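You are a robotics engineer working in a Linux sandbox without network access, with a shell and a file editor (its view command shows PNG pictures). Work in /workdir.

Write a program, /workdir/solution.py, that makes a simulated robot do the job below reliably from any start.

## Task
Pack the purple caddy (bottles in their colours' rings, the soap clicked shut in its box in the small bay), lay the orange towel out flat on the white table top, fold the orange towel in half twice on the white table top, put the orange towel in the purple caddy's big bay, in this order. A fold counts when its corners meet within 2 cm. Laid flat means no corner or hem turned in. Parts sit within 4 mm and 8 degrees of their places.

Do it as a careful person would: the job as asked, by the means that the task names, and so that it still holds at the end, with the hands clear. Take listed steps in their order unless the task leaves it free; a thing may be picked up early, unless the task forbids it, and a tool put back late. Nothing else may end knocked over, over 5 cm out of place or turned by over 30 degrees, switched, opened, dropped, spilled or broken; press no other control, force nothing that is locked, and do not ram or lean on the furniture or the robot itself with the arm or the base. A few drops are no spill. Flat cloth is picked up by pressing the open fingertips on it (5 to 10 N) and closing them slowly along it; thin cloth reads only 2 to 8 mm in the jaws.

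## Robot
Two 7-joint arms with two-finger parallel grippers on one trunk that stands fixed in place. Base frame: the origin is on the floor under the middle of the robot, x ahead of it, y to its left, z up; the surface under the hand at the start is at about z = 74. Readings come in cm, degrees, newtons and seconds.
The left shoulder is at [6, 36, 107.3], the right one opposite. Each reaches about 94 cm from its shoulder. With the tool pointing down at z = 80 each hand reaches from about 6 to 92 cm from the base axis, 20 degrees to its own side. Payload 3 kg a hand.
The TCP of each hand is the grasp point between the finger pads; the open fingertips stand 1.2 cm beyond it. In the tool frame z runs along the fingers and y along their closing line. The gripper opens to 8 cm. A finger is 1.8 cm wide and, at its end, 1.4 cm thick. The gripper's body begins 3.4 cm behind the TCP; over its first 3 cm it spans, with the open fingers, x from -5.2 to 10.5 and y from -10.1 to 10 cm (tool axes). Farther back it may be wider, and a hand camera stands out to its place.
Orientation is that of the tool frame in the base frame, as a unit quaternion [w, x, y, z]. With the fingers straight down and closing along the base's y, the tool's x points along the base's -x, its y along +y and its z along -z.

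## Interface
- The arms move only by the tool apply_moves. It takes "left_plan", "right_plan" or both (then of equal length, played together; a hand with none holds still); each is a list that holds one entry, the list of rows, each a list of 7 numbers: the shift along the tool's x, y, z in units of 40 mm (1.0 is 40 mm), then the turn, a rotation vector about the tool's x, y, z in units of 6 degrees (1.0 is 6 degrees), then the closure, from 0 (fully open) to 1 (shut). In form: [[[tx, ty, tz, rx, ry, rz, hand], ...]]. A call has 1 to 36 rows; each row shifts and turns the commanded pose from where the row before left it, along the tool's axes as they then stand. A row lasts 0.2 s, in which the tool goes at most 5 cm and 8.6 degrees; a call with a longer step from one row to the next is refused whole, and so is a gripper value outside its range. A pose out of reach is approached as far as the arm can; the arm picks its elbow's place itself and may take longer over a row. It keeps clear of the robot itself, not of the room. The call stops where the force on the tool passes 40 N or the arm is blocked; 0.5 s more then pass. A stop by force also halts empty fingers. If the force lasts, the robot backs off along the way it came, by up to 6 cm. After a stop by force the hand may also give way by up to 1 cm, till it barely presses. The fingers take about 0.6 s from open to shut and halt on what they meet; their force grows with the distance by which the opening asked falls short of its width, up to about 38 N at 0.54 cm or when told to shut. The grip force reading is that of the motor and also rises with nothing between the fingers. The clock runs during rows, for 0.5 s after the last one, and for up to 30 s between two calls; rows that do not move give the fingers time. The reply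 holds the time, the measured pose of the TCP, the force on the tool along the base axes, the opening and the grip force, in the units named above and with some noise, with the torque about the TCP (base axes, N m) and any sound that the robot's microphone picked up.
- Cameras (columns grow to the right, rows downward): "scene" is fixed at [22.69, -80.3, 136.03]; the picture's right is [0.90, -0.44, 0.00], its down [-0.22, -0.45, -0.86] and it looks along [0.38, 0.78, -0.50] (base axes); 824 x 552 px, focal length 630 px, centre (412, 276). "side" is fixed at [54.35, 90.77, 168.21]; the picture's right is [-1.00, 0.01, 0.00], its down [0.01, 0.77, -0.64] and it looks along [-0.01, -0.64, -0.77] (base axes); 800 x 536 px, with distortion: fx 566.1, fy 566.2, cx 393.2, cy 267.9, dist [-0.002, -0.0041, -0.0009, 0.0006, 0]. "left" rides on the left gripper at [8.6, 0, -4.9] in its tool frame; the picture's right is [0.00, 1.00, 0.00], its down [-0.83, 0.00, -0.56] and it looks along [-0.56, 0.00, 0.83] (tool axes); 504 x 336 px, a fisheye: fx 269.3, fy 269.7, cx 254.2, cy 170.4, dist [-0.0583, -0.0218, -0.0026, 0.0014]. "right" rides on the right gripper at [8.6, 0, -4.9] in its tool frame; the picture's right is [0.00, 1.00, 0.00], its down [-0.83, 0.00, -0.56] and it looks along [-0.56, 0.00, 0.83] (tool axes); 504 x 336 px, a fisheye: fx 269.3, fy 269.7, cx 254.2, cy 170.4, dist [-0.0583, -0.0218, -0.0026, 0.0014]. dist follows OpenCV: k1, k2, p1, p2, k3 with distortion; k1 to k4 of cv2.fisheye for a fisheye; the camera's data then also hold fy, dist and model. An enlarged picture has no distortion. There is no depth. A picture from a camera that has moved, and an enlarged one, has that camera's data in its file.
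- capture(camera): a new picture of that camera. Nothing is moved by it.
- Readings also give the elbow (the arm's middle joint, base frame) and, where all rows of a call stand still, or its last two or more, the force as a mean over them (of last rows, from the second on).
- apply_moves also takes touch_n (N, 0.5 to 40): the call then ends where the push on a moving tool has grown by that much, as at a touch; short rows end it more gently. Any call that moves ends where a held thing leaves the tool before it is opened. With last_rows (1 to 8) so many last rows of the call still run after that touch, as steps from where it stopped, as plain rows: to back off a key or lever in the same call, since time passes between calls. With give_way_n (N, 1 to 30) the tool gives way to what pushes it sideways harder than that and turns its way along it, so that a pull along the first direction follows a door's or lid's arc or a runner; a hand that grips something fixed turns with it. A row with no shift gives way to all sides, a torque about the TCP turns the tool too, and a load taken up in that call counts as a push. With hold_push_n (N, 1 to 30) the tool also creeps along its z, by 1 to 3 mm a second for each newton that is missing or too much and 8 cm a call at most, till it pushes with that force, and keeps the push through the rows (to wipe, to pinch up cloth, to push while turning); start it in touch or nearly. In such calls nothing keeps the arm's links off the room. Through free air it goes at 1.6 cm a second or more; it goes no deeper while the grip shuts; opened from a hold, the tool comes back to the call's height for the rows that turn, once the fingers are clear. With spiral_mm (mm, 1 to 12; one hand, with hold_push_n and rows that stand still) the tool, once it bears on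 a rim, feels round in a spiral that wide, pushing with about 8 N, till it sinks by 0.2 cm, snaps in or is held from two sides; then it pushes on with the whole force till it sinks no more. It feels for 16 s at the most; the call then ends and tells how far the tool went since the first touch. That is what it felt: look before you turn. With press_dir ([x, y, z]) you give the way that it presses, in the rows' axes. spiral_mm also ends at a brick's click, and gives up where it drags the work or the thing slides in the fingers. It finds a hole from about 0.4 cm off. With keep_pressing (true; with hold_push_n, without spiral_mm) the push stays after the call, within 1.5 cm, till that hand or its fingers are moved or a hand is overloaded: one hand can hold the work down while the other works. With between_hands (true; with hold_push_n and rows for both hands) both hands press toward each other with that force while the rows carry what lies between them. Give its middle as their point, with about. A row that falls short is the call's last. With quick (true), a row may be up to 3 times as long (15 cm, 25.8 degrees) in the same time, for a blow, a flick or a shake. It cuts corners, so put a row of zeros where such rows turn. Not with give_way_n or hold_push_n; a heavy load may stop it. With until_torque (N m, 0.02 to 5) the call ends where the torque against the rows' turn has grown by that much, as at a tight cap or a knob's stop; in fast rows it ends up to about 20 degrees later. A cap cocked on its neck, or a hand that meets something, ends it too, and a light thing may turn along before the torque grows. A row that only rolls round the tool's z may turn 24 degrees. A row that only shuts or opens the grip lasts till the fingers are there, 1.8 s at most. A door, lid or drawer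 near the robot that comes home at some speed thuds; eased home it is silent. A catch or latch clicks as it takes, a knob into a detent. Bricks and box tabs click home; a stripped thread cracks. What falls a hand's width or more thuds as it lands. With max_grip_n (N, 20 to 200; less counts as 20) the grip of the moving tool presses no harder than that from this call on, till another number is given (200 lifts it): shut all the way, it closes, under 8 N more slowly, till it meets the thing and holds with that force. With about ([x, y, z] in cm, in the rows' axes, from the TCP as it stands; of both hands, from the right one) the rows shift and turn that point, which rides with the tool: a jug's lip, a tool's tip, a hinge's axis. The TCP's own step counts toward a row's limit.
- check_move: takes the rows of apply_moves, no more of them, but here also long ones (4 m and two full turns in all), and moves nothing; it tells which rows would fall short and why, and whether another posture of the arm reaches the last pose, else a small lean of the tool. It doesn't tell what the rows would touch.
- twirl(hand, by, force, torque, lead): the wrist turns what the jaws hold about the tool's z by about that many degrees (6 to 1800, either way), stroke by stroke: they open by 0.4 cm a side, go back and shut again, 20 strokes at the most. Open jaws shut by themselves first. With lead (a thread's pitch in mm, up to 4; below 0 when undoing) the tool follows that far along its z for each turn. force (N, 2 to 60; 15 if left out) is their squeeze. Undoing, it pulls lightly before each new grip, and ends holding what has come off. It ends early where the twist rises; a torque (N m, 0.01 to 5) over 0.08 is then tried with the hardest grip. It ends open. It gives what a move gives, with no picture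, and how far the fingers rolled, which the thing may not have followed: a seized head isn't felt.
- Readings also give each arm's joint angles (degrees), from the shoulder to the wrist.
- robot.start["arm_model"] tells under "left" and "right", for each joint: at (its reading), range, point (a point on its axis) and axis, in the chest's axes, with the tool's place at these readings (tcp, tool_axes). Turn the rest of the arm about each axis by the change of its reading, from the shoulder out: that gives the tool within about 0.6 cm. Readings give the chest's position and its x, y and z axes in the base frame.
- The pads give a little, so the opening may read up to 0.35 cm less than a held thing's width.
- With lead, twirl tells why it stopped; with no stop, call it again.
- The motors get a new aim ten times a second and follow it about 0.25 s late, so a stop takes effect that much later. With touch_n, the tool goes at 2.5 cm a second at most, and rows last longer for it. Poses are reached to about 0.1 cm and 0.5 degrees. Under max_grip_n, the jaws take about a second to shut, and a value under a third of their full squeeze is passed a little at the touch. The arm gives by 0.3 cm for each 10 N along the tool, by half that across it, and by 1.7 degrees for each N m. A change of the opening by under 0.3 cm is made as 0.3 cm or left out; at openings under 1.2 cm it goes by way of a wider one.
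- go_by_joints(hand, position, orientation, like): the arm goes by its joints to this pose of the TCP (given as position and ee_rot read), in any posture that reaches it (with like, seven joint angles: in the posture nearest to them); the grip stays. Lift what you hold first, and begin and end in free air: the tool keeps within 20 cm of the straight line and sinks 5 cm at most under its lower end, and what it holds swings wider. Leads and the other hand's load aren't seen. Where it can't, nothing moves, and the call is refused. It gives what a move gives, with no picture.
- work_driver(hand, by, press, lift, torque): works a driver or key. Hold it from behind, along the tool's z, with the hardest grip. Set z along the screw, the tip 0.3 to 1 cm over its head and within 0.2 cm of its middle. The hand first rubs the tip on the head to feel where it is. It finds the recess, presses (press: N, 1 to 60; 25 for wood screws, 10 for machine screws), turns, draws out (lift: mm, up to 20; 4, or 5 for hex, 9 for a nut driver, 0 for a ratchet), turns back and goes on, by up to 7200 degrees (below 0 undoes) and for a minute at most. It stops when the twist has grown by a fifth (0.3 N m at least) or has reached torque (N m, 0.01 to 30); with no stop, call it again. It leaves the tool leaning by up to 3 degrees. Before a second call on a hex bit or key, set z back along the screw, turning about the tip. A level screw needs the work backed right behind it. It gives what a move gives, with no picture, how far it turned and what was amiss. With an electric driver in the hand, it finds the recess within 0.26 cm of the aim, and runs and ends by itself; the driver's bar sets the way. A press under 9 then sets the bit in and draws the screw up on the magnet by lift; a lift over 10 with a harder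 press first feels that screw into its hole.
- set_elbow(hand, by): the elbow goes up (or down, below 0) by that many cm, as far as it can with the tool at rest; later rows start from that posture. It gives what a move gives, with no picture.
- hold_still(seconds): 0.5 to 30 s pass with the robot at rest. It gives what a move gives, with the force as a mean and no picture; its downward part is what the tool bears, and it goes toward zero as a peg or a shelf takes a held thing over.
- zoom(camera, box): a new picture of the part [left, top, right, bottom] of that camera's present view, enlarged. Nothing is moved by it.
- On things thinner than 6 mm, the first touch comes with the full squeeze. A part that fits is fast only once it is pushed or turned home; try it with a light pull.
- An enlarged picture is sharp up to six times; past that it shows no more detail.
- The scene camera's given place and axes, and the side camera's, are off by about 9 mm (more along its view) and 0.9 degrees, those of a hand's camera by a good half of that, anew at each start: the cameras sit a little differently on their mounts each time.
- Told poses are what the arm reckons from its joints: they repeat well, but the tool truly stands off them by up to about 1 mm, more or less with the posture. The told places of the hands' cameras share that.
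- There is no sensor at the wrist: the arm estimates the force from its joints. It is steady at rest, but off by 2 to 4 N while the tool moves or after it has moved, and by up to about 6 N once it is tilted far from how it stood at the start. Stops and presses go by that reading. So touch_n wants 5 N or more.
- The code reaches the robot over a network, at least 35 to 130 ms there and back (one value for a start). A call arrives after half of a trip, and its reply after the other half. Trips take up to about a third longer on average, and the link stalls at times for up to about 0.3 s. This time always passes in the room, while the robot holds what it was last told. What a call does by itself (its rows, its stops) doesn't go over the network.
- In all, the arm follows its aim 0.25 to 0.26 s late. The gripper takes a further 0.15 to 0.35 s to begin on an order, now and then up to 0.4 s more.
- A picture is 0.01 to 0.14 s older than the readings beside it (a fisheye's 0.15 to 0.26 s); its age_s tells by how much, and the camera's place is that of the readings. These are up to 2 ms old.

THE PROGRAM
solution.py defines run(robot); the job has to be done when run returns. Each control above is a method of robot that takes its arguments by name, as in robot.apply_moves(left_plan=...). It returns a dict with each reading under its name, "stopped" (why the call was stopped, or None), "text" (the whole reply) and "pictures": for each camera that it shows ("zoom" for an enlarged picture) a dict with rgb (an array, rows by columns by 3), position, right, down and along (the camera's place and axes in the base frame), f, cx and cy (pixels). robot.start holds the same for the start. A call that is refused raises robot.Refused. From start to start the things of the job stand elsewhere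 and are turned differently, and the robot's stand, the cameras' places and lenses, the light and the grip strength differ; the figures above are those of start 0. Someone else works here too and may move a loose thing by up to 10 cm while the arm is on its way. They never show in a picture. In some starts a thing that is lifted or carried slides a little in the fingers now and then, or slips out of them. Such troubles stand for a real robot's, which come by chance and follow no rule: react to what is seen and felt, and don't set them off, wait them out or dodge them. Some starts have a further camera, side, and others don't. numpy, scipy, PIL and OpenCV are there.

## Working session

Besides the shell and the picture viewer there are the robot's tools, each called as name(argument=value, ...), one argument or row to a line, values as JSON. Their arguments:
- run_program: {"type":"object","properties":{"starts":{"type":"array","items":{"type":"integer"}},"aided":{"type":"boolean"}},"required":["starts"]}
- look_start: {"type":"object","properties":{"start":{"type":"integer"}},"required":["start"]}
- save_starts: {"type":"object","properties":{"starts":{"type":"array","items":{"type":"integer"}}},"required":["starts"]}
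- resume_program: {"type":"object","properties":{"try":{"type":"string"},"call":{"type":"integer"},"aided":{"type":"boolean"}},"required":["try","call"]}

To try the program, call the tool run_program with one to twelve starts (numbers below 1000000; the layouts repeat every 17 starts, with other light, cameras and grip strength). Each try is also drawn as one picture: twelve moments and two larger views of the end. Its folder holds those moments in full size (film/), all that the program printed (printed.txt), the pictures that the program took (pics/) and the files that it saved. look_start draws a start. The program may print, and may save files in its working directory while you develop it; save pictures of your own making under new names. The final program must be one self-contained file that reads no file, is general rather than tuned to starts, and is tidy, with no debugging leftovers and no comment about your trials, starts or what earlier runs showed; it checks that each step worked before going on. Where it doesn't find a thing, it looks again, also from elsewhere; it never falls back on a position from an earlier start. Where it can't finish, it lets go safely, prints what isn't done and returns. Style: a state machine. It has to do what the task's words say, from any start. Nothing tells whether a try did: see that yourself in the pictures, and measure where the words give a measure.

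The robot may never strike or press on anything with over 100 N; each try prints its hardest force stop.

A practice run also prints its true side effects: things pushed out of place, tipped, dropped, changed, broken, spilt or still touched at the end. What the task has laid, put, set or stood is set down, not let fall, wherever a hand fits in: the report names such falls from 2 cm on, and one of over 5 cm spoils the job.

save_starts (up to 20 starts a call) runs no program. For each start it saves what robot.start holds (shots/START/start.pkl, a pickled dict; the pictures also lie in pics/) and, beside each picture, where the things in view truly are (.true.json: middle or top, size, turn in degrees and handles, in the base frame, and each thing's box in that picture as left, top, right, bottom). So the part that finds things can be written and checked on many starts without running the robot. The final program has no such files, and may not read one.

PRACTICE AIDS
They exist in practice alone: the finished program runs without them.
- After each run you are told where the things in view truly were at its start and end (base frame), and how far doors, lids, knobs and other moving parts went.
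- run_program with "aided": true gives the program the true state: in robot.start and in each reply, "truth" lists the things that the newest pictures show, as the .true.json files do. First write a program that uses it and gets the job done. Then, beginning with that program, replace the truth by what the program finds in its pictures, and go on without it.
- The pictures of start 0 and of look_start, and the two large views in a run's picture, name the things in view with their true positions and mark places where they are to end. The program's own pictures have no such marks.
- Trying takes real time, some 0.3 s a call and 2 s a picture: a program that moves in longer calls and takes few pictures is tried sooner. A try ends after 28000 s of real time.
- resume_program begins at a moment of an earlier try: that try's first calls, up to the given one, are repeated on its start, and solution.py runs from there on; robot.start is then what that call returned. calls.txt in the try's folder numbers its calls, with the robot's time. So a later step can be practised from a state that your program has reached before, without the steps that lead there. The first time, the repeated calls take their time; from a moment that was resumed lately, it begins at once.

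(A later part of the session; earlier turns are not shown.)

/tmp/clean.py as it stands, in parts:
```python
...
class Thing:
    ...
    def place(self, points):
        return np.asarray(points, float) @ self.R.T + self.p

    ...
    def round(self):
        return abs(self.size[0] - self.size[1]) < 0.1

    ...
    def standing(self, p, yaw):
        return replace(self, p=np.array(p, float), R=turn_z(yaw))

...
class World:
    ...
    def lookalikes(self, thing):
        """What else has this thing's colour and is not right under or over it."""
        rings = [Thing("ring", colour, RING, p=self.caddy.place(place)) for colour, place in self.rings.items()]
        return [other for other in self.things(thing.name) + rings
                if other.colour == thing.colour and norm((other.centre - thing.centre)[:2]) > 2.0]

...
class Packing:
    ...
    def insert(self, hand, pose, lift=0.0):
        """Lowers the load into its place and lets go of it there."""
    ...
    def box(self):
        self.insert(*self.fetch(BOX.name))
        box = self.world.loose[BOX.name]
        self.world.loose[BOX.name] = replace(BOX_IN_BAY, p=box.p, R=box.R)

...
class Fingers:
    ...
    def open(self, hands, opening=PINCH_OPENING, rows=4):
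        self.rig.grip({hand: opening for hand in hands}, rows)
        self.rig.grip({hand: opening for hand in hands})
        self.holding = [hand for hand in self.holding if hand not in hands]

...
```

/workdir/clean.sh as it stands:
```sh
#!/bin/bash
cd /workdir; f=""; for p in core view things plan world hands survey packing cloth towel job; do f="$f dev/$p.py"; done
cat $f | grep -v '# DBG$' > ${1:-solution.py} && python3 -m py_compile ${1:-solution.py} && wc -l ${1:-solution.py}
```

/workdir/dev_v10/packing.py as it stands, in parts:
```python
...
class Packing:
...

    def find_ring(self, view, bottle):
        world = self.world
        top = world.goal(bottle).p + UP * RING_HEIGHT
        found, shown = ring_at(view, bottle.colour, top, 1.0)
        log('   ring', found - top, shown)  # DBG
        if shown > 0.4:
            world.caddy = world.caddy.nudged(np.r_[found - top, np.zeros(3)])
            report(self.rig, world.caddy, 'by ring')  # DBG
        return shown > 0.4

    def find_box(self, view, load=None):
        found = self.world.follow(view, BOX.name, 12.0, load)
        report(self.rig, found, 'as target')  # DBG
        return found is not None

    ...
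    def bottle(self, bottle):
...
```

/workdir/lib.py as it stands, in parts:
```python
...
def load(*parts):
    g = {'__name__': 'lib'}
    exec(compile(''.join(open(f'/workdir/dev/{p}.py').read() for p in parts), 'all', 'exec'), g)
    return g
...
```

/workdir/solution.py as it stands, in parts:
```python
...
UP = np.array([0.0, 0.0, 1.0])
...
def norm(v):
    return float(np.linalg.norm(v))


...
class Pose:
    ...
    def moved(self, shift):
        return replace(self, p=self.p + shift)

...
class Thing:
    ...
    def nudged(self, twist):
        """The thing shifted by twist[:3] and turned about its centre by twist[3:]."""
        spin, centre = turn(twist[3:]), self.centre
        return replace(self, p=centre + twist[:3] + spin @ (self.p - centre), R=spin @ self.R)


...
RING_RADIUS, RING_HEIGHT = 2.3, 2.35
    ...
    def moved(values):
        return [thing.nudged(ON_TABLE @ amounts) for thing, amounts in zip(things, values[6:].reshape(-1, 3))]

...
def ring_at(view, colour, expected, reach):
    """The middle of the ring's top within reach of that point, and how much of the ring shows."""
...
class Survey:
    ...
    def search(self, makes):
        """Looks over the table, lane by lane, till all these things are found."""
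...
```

```bash
cd /workdir; cat > /tmp/dif.py <<'E'
import sys,glob,pickle,json,numpy as np
sys.path.insert(0,'/workdir'); import lib
g=lib.load(*'core view things plan world hands survey packing cloth towel dbg job'.split()); g['log']=g['report']=lambda *a:None
T={1012:((58,-25),(41.8,-18.8)),1013:((48,-50),(31.9,-43.7)),1014:((52.9,-34.9),(36.3,-28.6)),1015:((63,-35),(46.4,-29.0)),1016:((58,-40),(41.6,-34.0)),1017:((52.9,-30),(36.6,-23.8)),1018:((48,-40),(31.8,-33.5)),1019:((53,-35),(36.8,-28.8)),1020:((58,-20),(41.7,-13.5)),1021:((58,-40),(41.7,-33.8)),1022:((53,-34.9),(36.6,-28.8)),1023:((73,-45),(56.4,-39.0)),
1024:((58,-40),(41.6,-33.8)),1025:((58,-40.1),(41.5,-33.9)),1026:((68.1,-29.9),(51.7,-23.6)),1027:((63,-25),(46.6,-18.9)),1028:((63,-35),(46.7,-28.9)),1029:((58,-25),(41.8,-18.7)),1030:((48,-50),(31.7,-44.0)),1031:((53,-35),(36.6,-28.8)),1032:((63,-35),(46.6,-29.1)),1033:((58,-40),(41.5,-34.0)),1034:((53,-30),(36.8,-24.0)),1035:((48,-40),(31.7,-33.6))}
rows=[]
for s,(c,b) in T.items():
    c,b=np.array(c),np.array(b)
    mounts,low,high,p,yaw,rings,fs,tri=pickle.load(open(glob.glob(f'/tmp/cal_*start{s}.pkl')[0],'rb'))
    views=[g['View'](lib.pic(f),mounts['right'],8.0) for f in fs[tri[-1]:tri[-1]+3]]
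    w=g['World'](); w.rings=rings; w.caddy=g['CADDY'].standing(p,yaw); w.packed={x.name:x for x in g['BOTTLES']}
    goal=w.goal(g['BOX_IN_BAY']); box,m=g['fitted'](goal,g['nearest_outlines'](views,goal,2.0,w.lookalikes(goal)))
    cad,m2=g['fitted'](w.caddy,g['nearest_outlines'](views,w.caddy,3.0,[]))
    true=b-c-[-16.4,6.25]; first=(box.p-goal.p)[:2]; same=(box.p-cad.place(g['SMALL_BAY']))[:2]
    rows.append(np.r_[true,box.p[:2]-b,first-true,same-true,goal.p[:2]-c-[-16.4,6.25],cad.place(g['SMALL_BAY'])[:2]-c-[-16.4,6.25]])
    print(s,np.round(rows[-1],2).reshape(-1,2).tolist(),'%.2f %.2f'%(m,m2),flush=True)
rows=np.array(rows); print('true | box err | first-diff err | same-diff err | first bay err | same bay err'); print(rows.mean(0).round(2).reshape(-1,2).tolist()); print(rows.std(0).round(2).reshape(-1,2).tolist())
E
python3 /tmp/dif.py; grep -rh "goal of soap box\"" -A12 shots/0/pics/*scene.true.json | head -30; grep -rho '"name": "[^"]*"' shots/0/pics/*.true.json | sort | uniq -c
```

```text
1012 [[0.2, -0.05], [0.12, -0.02], [0.07, 0.02], [-1.92, -0.26], [0.05, -0.04], [2.04, 0.23]] 0.03 0.42
1013 [[0.3, 0.05], [-0.07, 0.1], [-0.15, 0.06], [-0.22, 0.03], [0.08, 0.05], [0.15, 0.08]] 0.09 0.23
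1014 [[-0.2, 0.05], [-0.2, 0.08], [-0.26, 0.1], [-0.65, -0.04], [0.07, -0.02], [0.45, 0.12]] 0.04 0.33
1015 [[-0.2, -0.25], [0.05, -0.08], [0.08, -0.13], [-0.92, -0.19], [-0.03, 0.04], [0.98, 0.1]] 0.07 0.36
1016 [[0.0, -0.25], [0.03, 0.01], [0.07, 0.04], [-0.17, 0.05], [-0.04, -0.03], [0.2, -0.04]] 0.06 0.23
1017 [[0.1, -0.05], [-0.01, 0.13], [-0.15, 0.08], [-0.27, 0.04], [0.14, 0.04], [0.26, 0.08]] 0.08 0.29
1018 [[0.2, 0.25], [0.06, 0.07], [-0.13, 0.06], [-0.27, 0.01], [0.19, 0.01], [0.34, 0.06]] 0.10 0.22
1019 [[0.2, -0.05], [-0.13, 0.01], [-0.08, 0.04], [-0.29, -0.01], [-0.05, -0.03], [0.16, 0.02]] 0.04 0.27
1020 [[0.1, 0.25], [-0.2, 0.09], [-0.03, 0.04], [-0.1, 0.07], [-0.17, 0.04], [-0.09, 0.01]] 0.07 0.24
1021 [[0.1, -0.05], [-0.15, 0.01], [-0.12, 0.12], [-0.56, 0.06], [-0.03, -0.11], [0.41, -0.05]] 0.08 0.26
1022 [[0.0, -0.15], [0.0, -0.06], [0.02, 0.1], [-0.15, 0.0], [-0.01, -0.16], [0.15, -0.07]] 0.02 0.24
1023 [[-0.2, -0.25], [0.03, 0.01], [0.05, 0.05], [-0.57, -0.05], [-0.02, -0.05], [0.6, 0.06]] 0.06 0.30
1024 [[0.0, -0.05], [-0.05, -0.08], [-0.07, -0.0], [-0.4, 0.03], [0.02, -0.07], [0.35, -0.11]] 0.08 0.27
1025 [[-0.1, -0.05], [-0.09, -0.04], [0.03, 0.03], [-0.21, 0.16], [-0.11, -0.07], [0.12, -0.2]] 0.06 0.24
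1026 [[0.0, 0.05], [0.03, 0.23], [0.09, 0.23], [-1.19, -0.04], [-0.06, -0.0], [1.21, 0.27]] 0.04 0.32
1027 [[0.0, -0.15], [0.06, 0.12], [-0.02, 0.04], [-0.23, 0.07], [0.08, 0.08], [0.29, 0.05]] 0.03 0.32
1028 [[0.1, -0.15], [0.09, 0.09], [-0.01, 0.09], [-1.43, 0.14], [0.09, -0.0], [1.51, -0.05]] 0.05 0.29
1029 [[0.2, 0.05], [-0.08, 0.06], [0.05, -0.01], [-0.14, -0.01], [-0.13, 0.07], [0.06, 0.07]] 0.02 0.29
1030 [[0.1, -0.25], [0.04, 0.07], [-0.07, 0.01], [-0.06, -0.01], [0.11, 0.06], [0.11, 0.08]] 0.07 0.26
1031 [[0.0, -0.05], [-0.08, 0.07], [-0.22, 0.09], [-0.81, -0.01], [0.14, -0.01], [0.73, 0.08]] 0.04 0.29
1032 [[0.0, -0.35], [0.09, 0.05], [0.12, 0.14], [-0.09, 0.07], [-0.03, -0.08], [0.18, -0.01]] 0.04 0.26
1033 [[-0.1, -0.25], [-0.07, 0.01], [0.03, 0.07], [-0.28, 0.13], [-0.1, -0.06], [0.21, -0.12]] 0.09 0.30
1034 [[0.2, -0.25], [-0.09, 0.09], [-0.1, 0.06], [-1.37, -0.01], [0.01, 0.03], [1.28, 0.1]] 0.07 0.36
1035 [[0.1, 0.15], [-0.18, -0.02], [-0.15, 0.16], [-0.23, 0.07], [-0.03, -0.18], [0.05, -0.09]] 0.10 0.26
true | box err | first-diff err | same-diff err | first bay err | same bay err
[[0.05, -0.08], [-0.03, 0.04], [-0.04, 0.06], [-0.52, 0.01], [0.01, -0.02], [0.49, 0.03]]
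[[0.14, 0.16], [0.09, 0.07], [0.1, 0.07], [0.49, 0.09], [0.09, 0.07], [0.53, 0.11]]
      4 "name": "bath caddy"
      4 "name": "orange towel"
      4 "name": "purple caddy's big bay"
      4 "name": "rinse bottle"
      4 "name": "shampoo bottle"
      4 "name": "soap bar"
      4 "name": "soap box lid"
      4 "name": "soap box"
      4 "name": "white table top"
```

```bash
cd /workdir; ls runs/142_start1029; cat runs/142_start1029/printed.txt; python3 - <<'E'
import glob,json,os,pickle
for s in (1029,1034,1031,1024):
    *_,fs,tri=pickle.load(open(f'/tmp/cal_142_start{s}.pkl','rb'))
    print(s,[(os.path.basename(f)[:5],[round(v) for v in json.load(open(f[:-4]+'.json'))['position']]) for f in fs[tri[0]-8:tri[0]]])
E
sed -n 196,290p dev/core.py | grep -v '# DBG$'
```

```text
calls.txt
film
film.png
pics
printed.txt
solution.py
FOLD: the towel's corners do not meet
The job is done.
1029 [('100_l', [44, -18, 97]), ('104_l', [68, 46, 91]), ('112_l', [49, 41, 88]), ('122_l', [46, 41, 91]), ('125_l', [44, 31, 91]), ('134_l', [49, 41, 88]), ('146_l', [46, 42, 91]), ('153_l', [46, 42, 91])]
1034 [('139_l', [45, -27, 94]), ('142_l', [59, 29, 91]), ('151_l', [39, 38, 89]), ('161_l', [36, 37, 91]), ('167_l', [47, 32, 91]), ('176_l', [39, 38, 88]), ('188_l', [41, 33, 92]), ('195_l', [37, 38, 91])]
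1031 [('104_r', [29, -37, 98]), ('112_l', [42, 25, 91]), ('121_l', [32, 25, 87]), ('131_l', [29, 25, 91]), ('134_l', [61, 28, 91]), ('142_l', [32, 25, 88]), ('152_l', [30, 26, 91]), ('164_r', [46, 26, 91])]
1024 [('102_r', [36, -48, 97]), ('110_l', [56, 24, 91]), ('119_l', [47, 31, 87]), ('129_l', [44, 31, 91]), ('132_l', [61, 22, 91]), ('141_l', [47, 31, 88]), ('154_l', [53, 23, 92]), ('162_l', [63, 31, 90])]
        return reply

    def row(self, hand, a, b):
        Ra = a.R
        spin = Rotation.from_matrix(Ra.T @ b.R).as_rotvec(degrees=True)
        closure = max(0.0, 1.0 - self.opening[hand] / FULL_OPENING)
        return [float(v) for v in (*(Ra.T @ (b.p - a.p) / 4.0), *(spin / 6.0), closure)]

    def play(self, plans, **options):
        """Runs the rows; returns why they stopped early, or None."""
        for first in range(0, len(next(iter(plans.values()))), 36):
            rows = {h + "_plan": [plan[first:first + 36]] for h, plan in plans.items()}
            reply = self.note(self.robot.apply_moves(**rows, **options))
            if reply["stopped"]:
                return reply["stopped"]
        return None

    def move(self, paths, step=4.5, **options):
        """Leads each hand through its poses, all hands together, by so many cm in a row at the most."""
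        paths = {h: [unwound(h, q) for q in (path if isinstance(path, list) else [path])]
                 for h, path in paths.items()}
        now = {h: self.aim[h] for h in paths}
        plans = {h: [] for h in paths}
        for k in range(len(next(iter(paths.values())))):
            count = max(max(norm(path[k].p - now[h].p) / step,
                            np.hypot(path[k].yaw - now[h].yaw, norm(path[k].lean - now[h].lean)) / 8.0)
                        for h, path in paths.items())
            count = max(1, int(np.ceil(count)))
            for h, path in paths.items():
                line = [now[h].toward(path[k], i / count) for i in range(count + 1)]
                plans[h] += [self.row(h, a, b) for a, b in zip(line, line[1:])]
                now[h] = path[k]
        stopped = self.play(plans, **options)
        for h in paths:
            reached = self.pose(h)
            arrived = not stopped and norm(reached.p - now[h].p) < 0.6
            self.aim[h] = now[h] if arrived and "hold_push_n" not in options else reached
        return stopped

    def go(self, paths, step=4.5, **options):
        """A move through free air that has to arrive."""
        goals = {h: path[-1] if isinstance(path, list) else path for h, path in paths.items()}
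        for attempt in (paths, goals):
            stopped = self.move(attempt, step, **options)
            if stopped or all(norm(self.pose(h).p - goal.p) < 1.0 for h, goal in goals.items()):
                break
        for h, goal in goals.items():
            if stopped or norm(self.pose(h).p - goal.p) > 1.5:
                raise Setback(f"the {h} hand did not get to {np.round(goal.p, 1)}: {stopped}")

    def untwist(self, hand, tolerance=20.0):
        """Brings the arm, which winds up on its ways, back to its plain posture. Only in free air."""
        pose = self.aim[hand]
        plain = self.arms[hand].posture(pose)
        if abs(plain - self.joints(hand)).max() > tolerance:
            x, y, z, w = Rotation.from_matrix(pose.R).as_quat()
            try:
                self.note(self.robot.go_by_joints(hand=hand, position=pose.p.tolist(),
                                                  orientation=[w, x, y, z], like=plain.tolist()))
            except self.robot.Refused as refusal:
                print(f"the {hand} arm keeps its posture: {refusal}")

    def settle(self, hand, goal):
        """Takes out what is left between the tool and its goal."""
        for _ in range(2):
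            error = goal.p - self.pose(hand).p
            if norm(error) < 0.04:
                break
            self.move({hand: replace(goal, p=self.aim[hand].p + error)})

    def grip(self, openings, rows=1, **options):
        """Drives the jaws to these openings, spread over so many rows."""
        plans = {}
        for h, opening in openings.items():
            steps = np.linspace(self.opening[h] if opening < self.opening[h] else self.width(h),
                                opening, rows + 1)[1:].clip(0.0, FULL_OPENING)
            plans[h] = [[0.0] * 6 + [float(1.0 - w / FULL_OPENING)] for w in steps]
            self.opening[h] = opening
        self.play(plans, **options)

    def glide(self, hand, poses, openings):
        """Leads the hand through these poses, a row for each, while the jaws take these openings."""
        plan = []
        for pose, opening in zip(poses, openings):
            self.opening[hand] = opening
            plan.append(self.row(hand, self.aim[hand], pose))
            self.aim[hand] = unwound(hand, pose)
        if self.play({hand: plan}):
            self.aim[hand] = self.pose(hand)

    def wait(self, seconds):
        self.note(self.robot.hold_still(seconds=seconds))

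    def look(self, hand):
        """A picture from this hand's camera, taken once the arm has come to rest."""
```

```bash
cd /workdir; python3 - <<'E'
import glob,json,os,pickle,re
for s in (1029,1034,1031):
    *_,fs,tri=pickle.load(open(f'/tmp/cal_142_start{s}.pkl','rb'))
    C=[l.split() for l in open(f'runs/142_start{s}/calls.txt')]
    t=[0]+[float(c[1]) for c in C]; caps=[i for i,c in enumerate(C) if c[3]=='capture']
    assert len(caps)==len(fs),(len(caps),len(fs))
    print('==',s); line=''
    k=tri[-1]+3
    for i in range(caps[k-1]+1,len(C)):
        if C[i][3]=='capture':
            f=fs[caps.index(i)]; p=json.load(open(f[:-4]+'.json'))['position']
            if line.count(' ')>=6: print(line,'->',i+1,os.path.basename(f)[4],[round(v) for v in p])
            line=''
        elif C[i][3]!='hold_still': line+=('J' if C[i][3][0]=='g' else '')+'%.1f '%(t[i+1]-t[i])
E
```

```text
== 1029
1.3 3.4 0.7 3.9 2.0 11.3 0.8 2.3 5.4 J1.5 4.7 J1.2  -> 176 r [77, -4, 98]
1.4 3.0 0.7 3.5 1.2 3.8 5.5 6.5 3.4 J1.7  -> 189 l [35, 32, 105]
1.3 3.4 0.7 3.8 2.4 3.7 J1.2 3.5 2.0 4.4 1.5 2.3 0.8 2.3 5.0  -> 210 r [48, 3, 125]
1.2 3.2 0.7 3.2 1.2 4.1 4.4 1.7 1.7 0.7 2.4 4.9  -> 228 r [48, 3, 125]
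4.7 J1.6 5.3 J1.4 6.6 4.5 J2.0  -> 238 r [35, -3, 105]
1.3 3.6 0.7 8.0 2.0 3.3 J1.2 3.8 1.9 4.3 1.9 1.6 0.7 2.3 5.0  -> 260 l [48, 40, 125]
1.5 2.9 0.7 2.6 0.9 4.3 4.4 1.5 6.6 0.7 2.4 4.9  -> 278 l [48, 40, 125]
1.3 3.2 0.7 3.7 2.4 3.4 J1.0 3.5 1.6 4.7 1.3 1.9 2.3 0.7 2.4 4.9  -> 300 l [48, 39, 125]
1.2 3.5 0.7 3.3 0.8 3.1 2.4 5.3  -> 317 l [48, 39, 125]
1.3 3.4 0.8 2.9 0.8 2.1 2.4 4.5 J1.1  -> 335 l [46, 50, 94]
2.5 3.4 0.7 3.2 0.7 1.6 2.3 5.2  -> 347 l [48, 39, 125]
1.4 3.0 0.7 3.1 0.8 8.4 1.5 2.3  -> 365 l [58, 50, 87]
2.2 0.8 0.7 0.8 0.7 1.2 0.7 5.1 2.2 5.1 J1.5  -> 380 l [48, 39, 125]
1.5 2.2 4.8 1.2 5.8 0.7 0.8 1.9 0.7 5.1 2.0 2.5 5.8 2.1 3.6  -> 408 l [39, 10, 95]
1.6 0.8 0.9 1.3 0.8 0.8 4.9 J1.8 J1.6  -> 419 l [48, 39, 125]
3.5 J1.5 2.9 1.2 1.7 7.8 1.1 3.8 4.7 J1.4 6.6 3.3 J1.7  -> 437 l [35, 32, 105]
1.2 3.2 0.8 3.5 2.4 3.5 J1.2 3.5 2.0 4.5 1.9 1.5 0.7 2.4 4.9 J1.3  -> 459 r [48, 3, 125]
1.3 3.1 0.7 3.7 0.9 4.2 4.3 2.2 2.3 0.7 2.4 4.7  -> 477 r [48, 3, 125]
1.2 3.5 0.8 3.8 2.3 3.3 2.1 1.5 4.7 2.0 1.7 1.7 0.7 2.5 5.0  -> 499 l [48, 40, 125]
1.9 3.3 0.7 3.0 0.7 2.3 2.4 3.7  -> 516 l [47, 43, 94]
1.8 3.3 0.7 2.9 0.8 3.7 2.4 5.3  -> 528 l [48, 39, 125]
1.7 3.2 0.8 2.9 0.7 2.0 2.3 4.1 J1.3  -> 546 l [46, 50, 94]
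1.7 3.3 0.7 3.4 0.8 1.6 2.4 5.5 J1.4  -> 559 l [48, 39, 125]
1.4 3.6 0.8 2.9 0.8 3.8 1.9 2.3  -> 577 l [57, 50, 87]
3.3 0.8 0.7 0.8 0.7 1.1 0.8 5.1 2.2 4.9 J1.3  -> 592 l [48, 39, 125]
1.6 2.2 4.6 1.0 5.7 0.8 1.1 0.8 5.1 1.9 2.6 5.5 2.4 3.7  -> 619 l [39, 10, 95]
1.5 2.2 3.0 1.5 3.5 1.2  -> 645 l [29, 63, 123]
4.7 5.1 2.5 2.6 2.3 3.7 5.0 J1.5  -> 656 r [55, -25, 125]
== 1034
1.3 2.9 0.8 8.8 1.2 3.8 5.3 J1.4 6.6 3.4 J1.4  -> 211 l [35, 27, 105]
1.3 3.1 0.8 4.0 2.3 3.6 3.6 2.0 4.4 1.7 2.4 0.8 2.4 5.0  -> 231 r [48, -2, 125]
1.5 3.2 0.7 7.4 1.4 4.1 4.5 1.8 1.8 0.8 2.4 4.9 J1.3  -> 250 r [48, -2, 125]
4.7 J1.5 5.4 6.5 4.6 J1.9  -> 259 r [35, -8, 105]
1.4 3.5 0.7 3.8 2.4 3.4 J1.2 J1.1 3.6 2.0 4.5 1.8 2.4 0.8 2.4 4.7  -> 281 l [48, 34, 125]
1.3 3.0 0.7 3.2 1.0 4.3 4.4 1.5 3.0 0.8 2.4 5.0  -> 299 l [48, 34, 125]
1.2 3.4 0.8 3.8 1.9 3.3 3.3 1.6 4.7 1.8 1.8 1.8 0.8 2.3 5.0  -> 320 l [48, 35, 125]
1.8 3.6 0.8 3.3 0.8 2.4 2.3 4.0  -> 337 l [49, 45, 94]
1.4 3.3 0.8 3.4 0.8 2.4 2.3 5.4 J1.2  -> 350 l [48, 34, 125]
1.5 2.9 0.8 3.0 0.7 9.0 1.9 2.3  -> 368 l [58, 45, 87]
2.5 0.8 0.8 0.8 0.7 1.3 0.7 5.2 2.2 5.0  -> 382 l [48, 35, 125]
1.5 2.1 4.5 0.8 5.7 0.8 0.8 1.4 0.7 5.2 2.0 2.6 5.6 2.2 3.5  -> 410 l [39, 4, 95]
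1.7 0.8 0.9 1.6 0.8 0.8 5.0 J1.6 J1.8  -> 421 l [48, 34, 125]
3.5 J1.5 3.0 1.2 1.8 12.8 1.4 3.8 4.6 J1.2 6.6 3.4 J1.8  -> 439 l [35, 27, 105]
1.2 3.5 0.8 4.6 2.6 3.9 J1.1 3.6 2.0 4.4 1.8 11.2 0.8 2.3 5.0  -> 460 r [48, -2, 125]
1.3 3.0 0.7 7.2 5.8 4.3 4.4 1.5 2.6 0.8 2.3 5.0  -> 478 r [48, -2, 125]
1.4 3.4 0.7 3.4 1.4 3.6 2.2 1.6 4.8 1.5 1.7 7.2 0.8 2.4 4.8  -> 499 l [48, 35, 125]
1.8 3.5 0.8 3.0 0.8 1.9 2.4 3.7  -> 516 l [48, 43, 94]
1.8 3.2 0.8 3.3 0.8 2.0 2.5 5.4  -> 528 l [48, 34, 125]
1.2 3.0 0.8 2.9 0.8 3.1 2.0 2.4  -> 545 l [58, 45, 87]
2.3 0.7 0.8 0.8 0.8 1.3 0.8 5.2 2.2 4.9 J1.5  -> 560 l [48, 34, 125]
1.5 2.1 4.0 1.2 5.8 0.7 0.8 1.2 0.8 5.1 2.0 2.6 5.6 2.2 3.7  -> 587 l [39, 5, 95]
1.6 2.1 4.1 1.7 3.6 1.3  -> 612 l [29, 58, 123]
4.7 5.2 2.6 2.5 2.2 3.9 5.0  -> 622 r [50, -30, 125]
== 1031
1.3 2.9 0.8 2.8 1.6 3.7 5.0 6.5 3.4 J1.7  -> 179 l [35, 22, 105]
1.3 3.5 0.7 4.0 2.4 4.1 4.0 2.0 4.4 1.6 2.3 0.8 2.4 4.7  -> 199 r [48, -7, 125]
1.4 3.0 0.7 7.2 1.0 4.3 4.3 1.6 6.6 0.7 2.4 4.9  -> 217 r [48, -7, 125]
1.8 2.9 0.8 8.1 1.5 3.6 J1.1 2.1 1.6 4.8 1.9 1.8 1.8 0.8 2.3 4.8  -> 239 l [48, 29, 125]
1.8 3.0 0.8 2.9 0.8 2.1 2.4 3.9  -> 256 l [47, 39, 94]
1.8 3.3 0.7 3.4 0.8 1.9 2.4 5.2  -> 268 l [48, 29, 125]
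1.2 3.2 0.8 2.9 0.8 9.1 2.4 2.4  -> 285 l [58, 40, 87]
2.3 0.7 0.8 0.8 0.7 1.6 0.7 5.2 2.2 5.0 J1.4  -> 300 l [48, 29, 125]
1.5 2.1 4.0 0.9 5.8 0.8 0.8 1.1 0.8 5.2 1.9 2.6 5.6 2.1 3.8  -> 327 l [39, -1, 95]
1.4 2.2 4.3 1.7 3.7 1.3  -> 353 l [28, 53, 123]
4.6 5.2 2.6 2.5 2.2 3.8 4.9 J1.8  -> 364 r [50, -35, 125]
```

```bash
cd /workdir; grep -n "def ring_at" -A22 dev/things.py; python3 - <<'E'
p='dev/packing.py'; s=open(p).read()
a=s.index("    def find_ring(self, view, bottle):"); b=s.index("    def find_box(")
print(s[a:b])
E
```

```text
272:def ring_at(view, colour, expected, reach):
273-    """The middle of the ring's top within reach of that point, and how much of the ring shows."""
274-    chart = Chart(view, expected[:2] - reach - 3.0, expected[:2] + reach + 3.0, 0.05, UP * expected[2])
275-    radius = np.hypot(*np.mgrid[-2.8:2.81:0.05, -2.8:2.81:0.05])
276-    circle = np.exp(-((radius - RING_RADIUS) / 0.15) ** 2)
277-    mask = chart.mask(colour, 0.05).astype(np.float32)
278-    share, strength = (cv2.filter2D(image, -1, circle / circle.sum(), borderType=cv2.BORDER_CONSTANT)
279-                       for image in (mask, mask * np.sqrt(chart.brightness)))
280-    peak = np.unravel_index(strength.argmax(), strength.shape)
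281-    return at(chart.xy[peak], expected[2]), float(share[peak])
    def find_ring(self, view, bottle):
        world = self.world
        top = world.goal(bottle).p + UP * RING_HEIGHT
        found, shown = ring_at(view, bottle.colour, top, 1.0)
        log('   ring', found - top, shown)  # DBG
        if shown > 0.4:
            world.caddy = world.caddy.nudged(np.r_[found - top, np.zeros(3)])
            report(self.rig, world.caddy, 'by ring')  # DBG
        return shown > 0.4
```

```bash
cd /workdir; grep -h "   ring \[" runs/141_start*/log.txt runs/128_start*/log.txt runs/127_start*/log.txt | python3 -c "
import sys,re,numpy as np
R=np.array([eval(re.search(r'ring (\[.*?\])',l)[1])[:2]+[float(l.split()[-1])] for l in sys.stdin])
ok=R[R[:,2]>0.4]; n=np.linalg.norm(ok[:,:2],axis=1); print(len(R),len(ok),ok[:,:2].mean(0),ok[:,:2].std(0),np.sort(n)[-12:].round(2),np.sort(R[:,2])[:8])"
python3 - <<'E'
p='dev/packing.py'; s=open(p).read()
a=s.index("    def find_ring(self, view, bottle):"); b=s.index("    def find_box(")
s=s[:a]+'''    def find_ring(self, view, bottle):
        """Notes where the ring shows. One view corrects the place of the whole caddy only if that has been moved."""
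        world = self.world
        top = world.goal(bottle).p + UP * RING_HEIGHT
        found, shown = ring_at(view, bottle.colour, top, 1.0)
        log('   ring', found - top, shown)  # DBG
        if shown < 0.4:
            return False
        if norm(found - top) > 0.55:
            world.caddy = world.caddy.nudged(np.r_[found - top, np.zeros(3)])
        else:
            world.rings[bottle.colour] = world.rings[bottle.colour] + (found - top) @ world.caddy.R
        return True

'''+s[b:]
open(p,'w').write(s)
E
./clean.sh; awk 'length>120' solution.py; diff dev/final_142.py solution.py; grep -n "\.rings" solution.py
```

```text
74 72 [-0.00555556  0.01041667] [0.12459812 0.12608901] [0.25 0.25 0.25 0.25 0.28 0.29 0.3  0.3  0.32 0.32 0.32 0.54] [0.36 0.37 0.41 0.44 0.48 0.53 0.54 0.54]
2513 solution.py
1423a1424
>         """Notes where the ring shows. One view corrects the place of the whole caddy only if that has been moved."""
1427c1428,1430
<         if shown > 0.4:
---
>         if shown < 0.4:
>             return False
>         if norm(found - top) > 0.55:
1429c1432,1434
<         return shown > 0.4
---
>         else:
>             world.rings[bottle.colour] = world.rings[bottle.colour] + (found - top) @ world.caddy.R
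>         return True
881:        self.rings = {}               # colour: place in the caddy
889:            return thing.standing(self.caddy.place(self.rings[thing.colour]), 0.0)
901:        rings = [Thing("ring", colour, RING, p=self.caddy.place(place)) for colour, place in self.rings.items()]
1200:                        best, world.caddy, world.rings = shown, caddy, rings
1433:            world.rings[bottle.colour] = world.rings[bottle.colour] + (found - top) @ world.caddy.R
```

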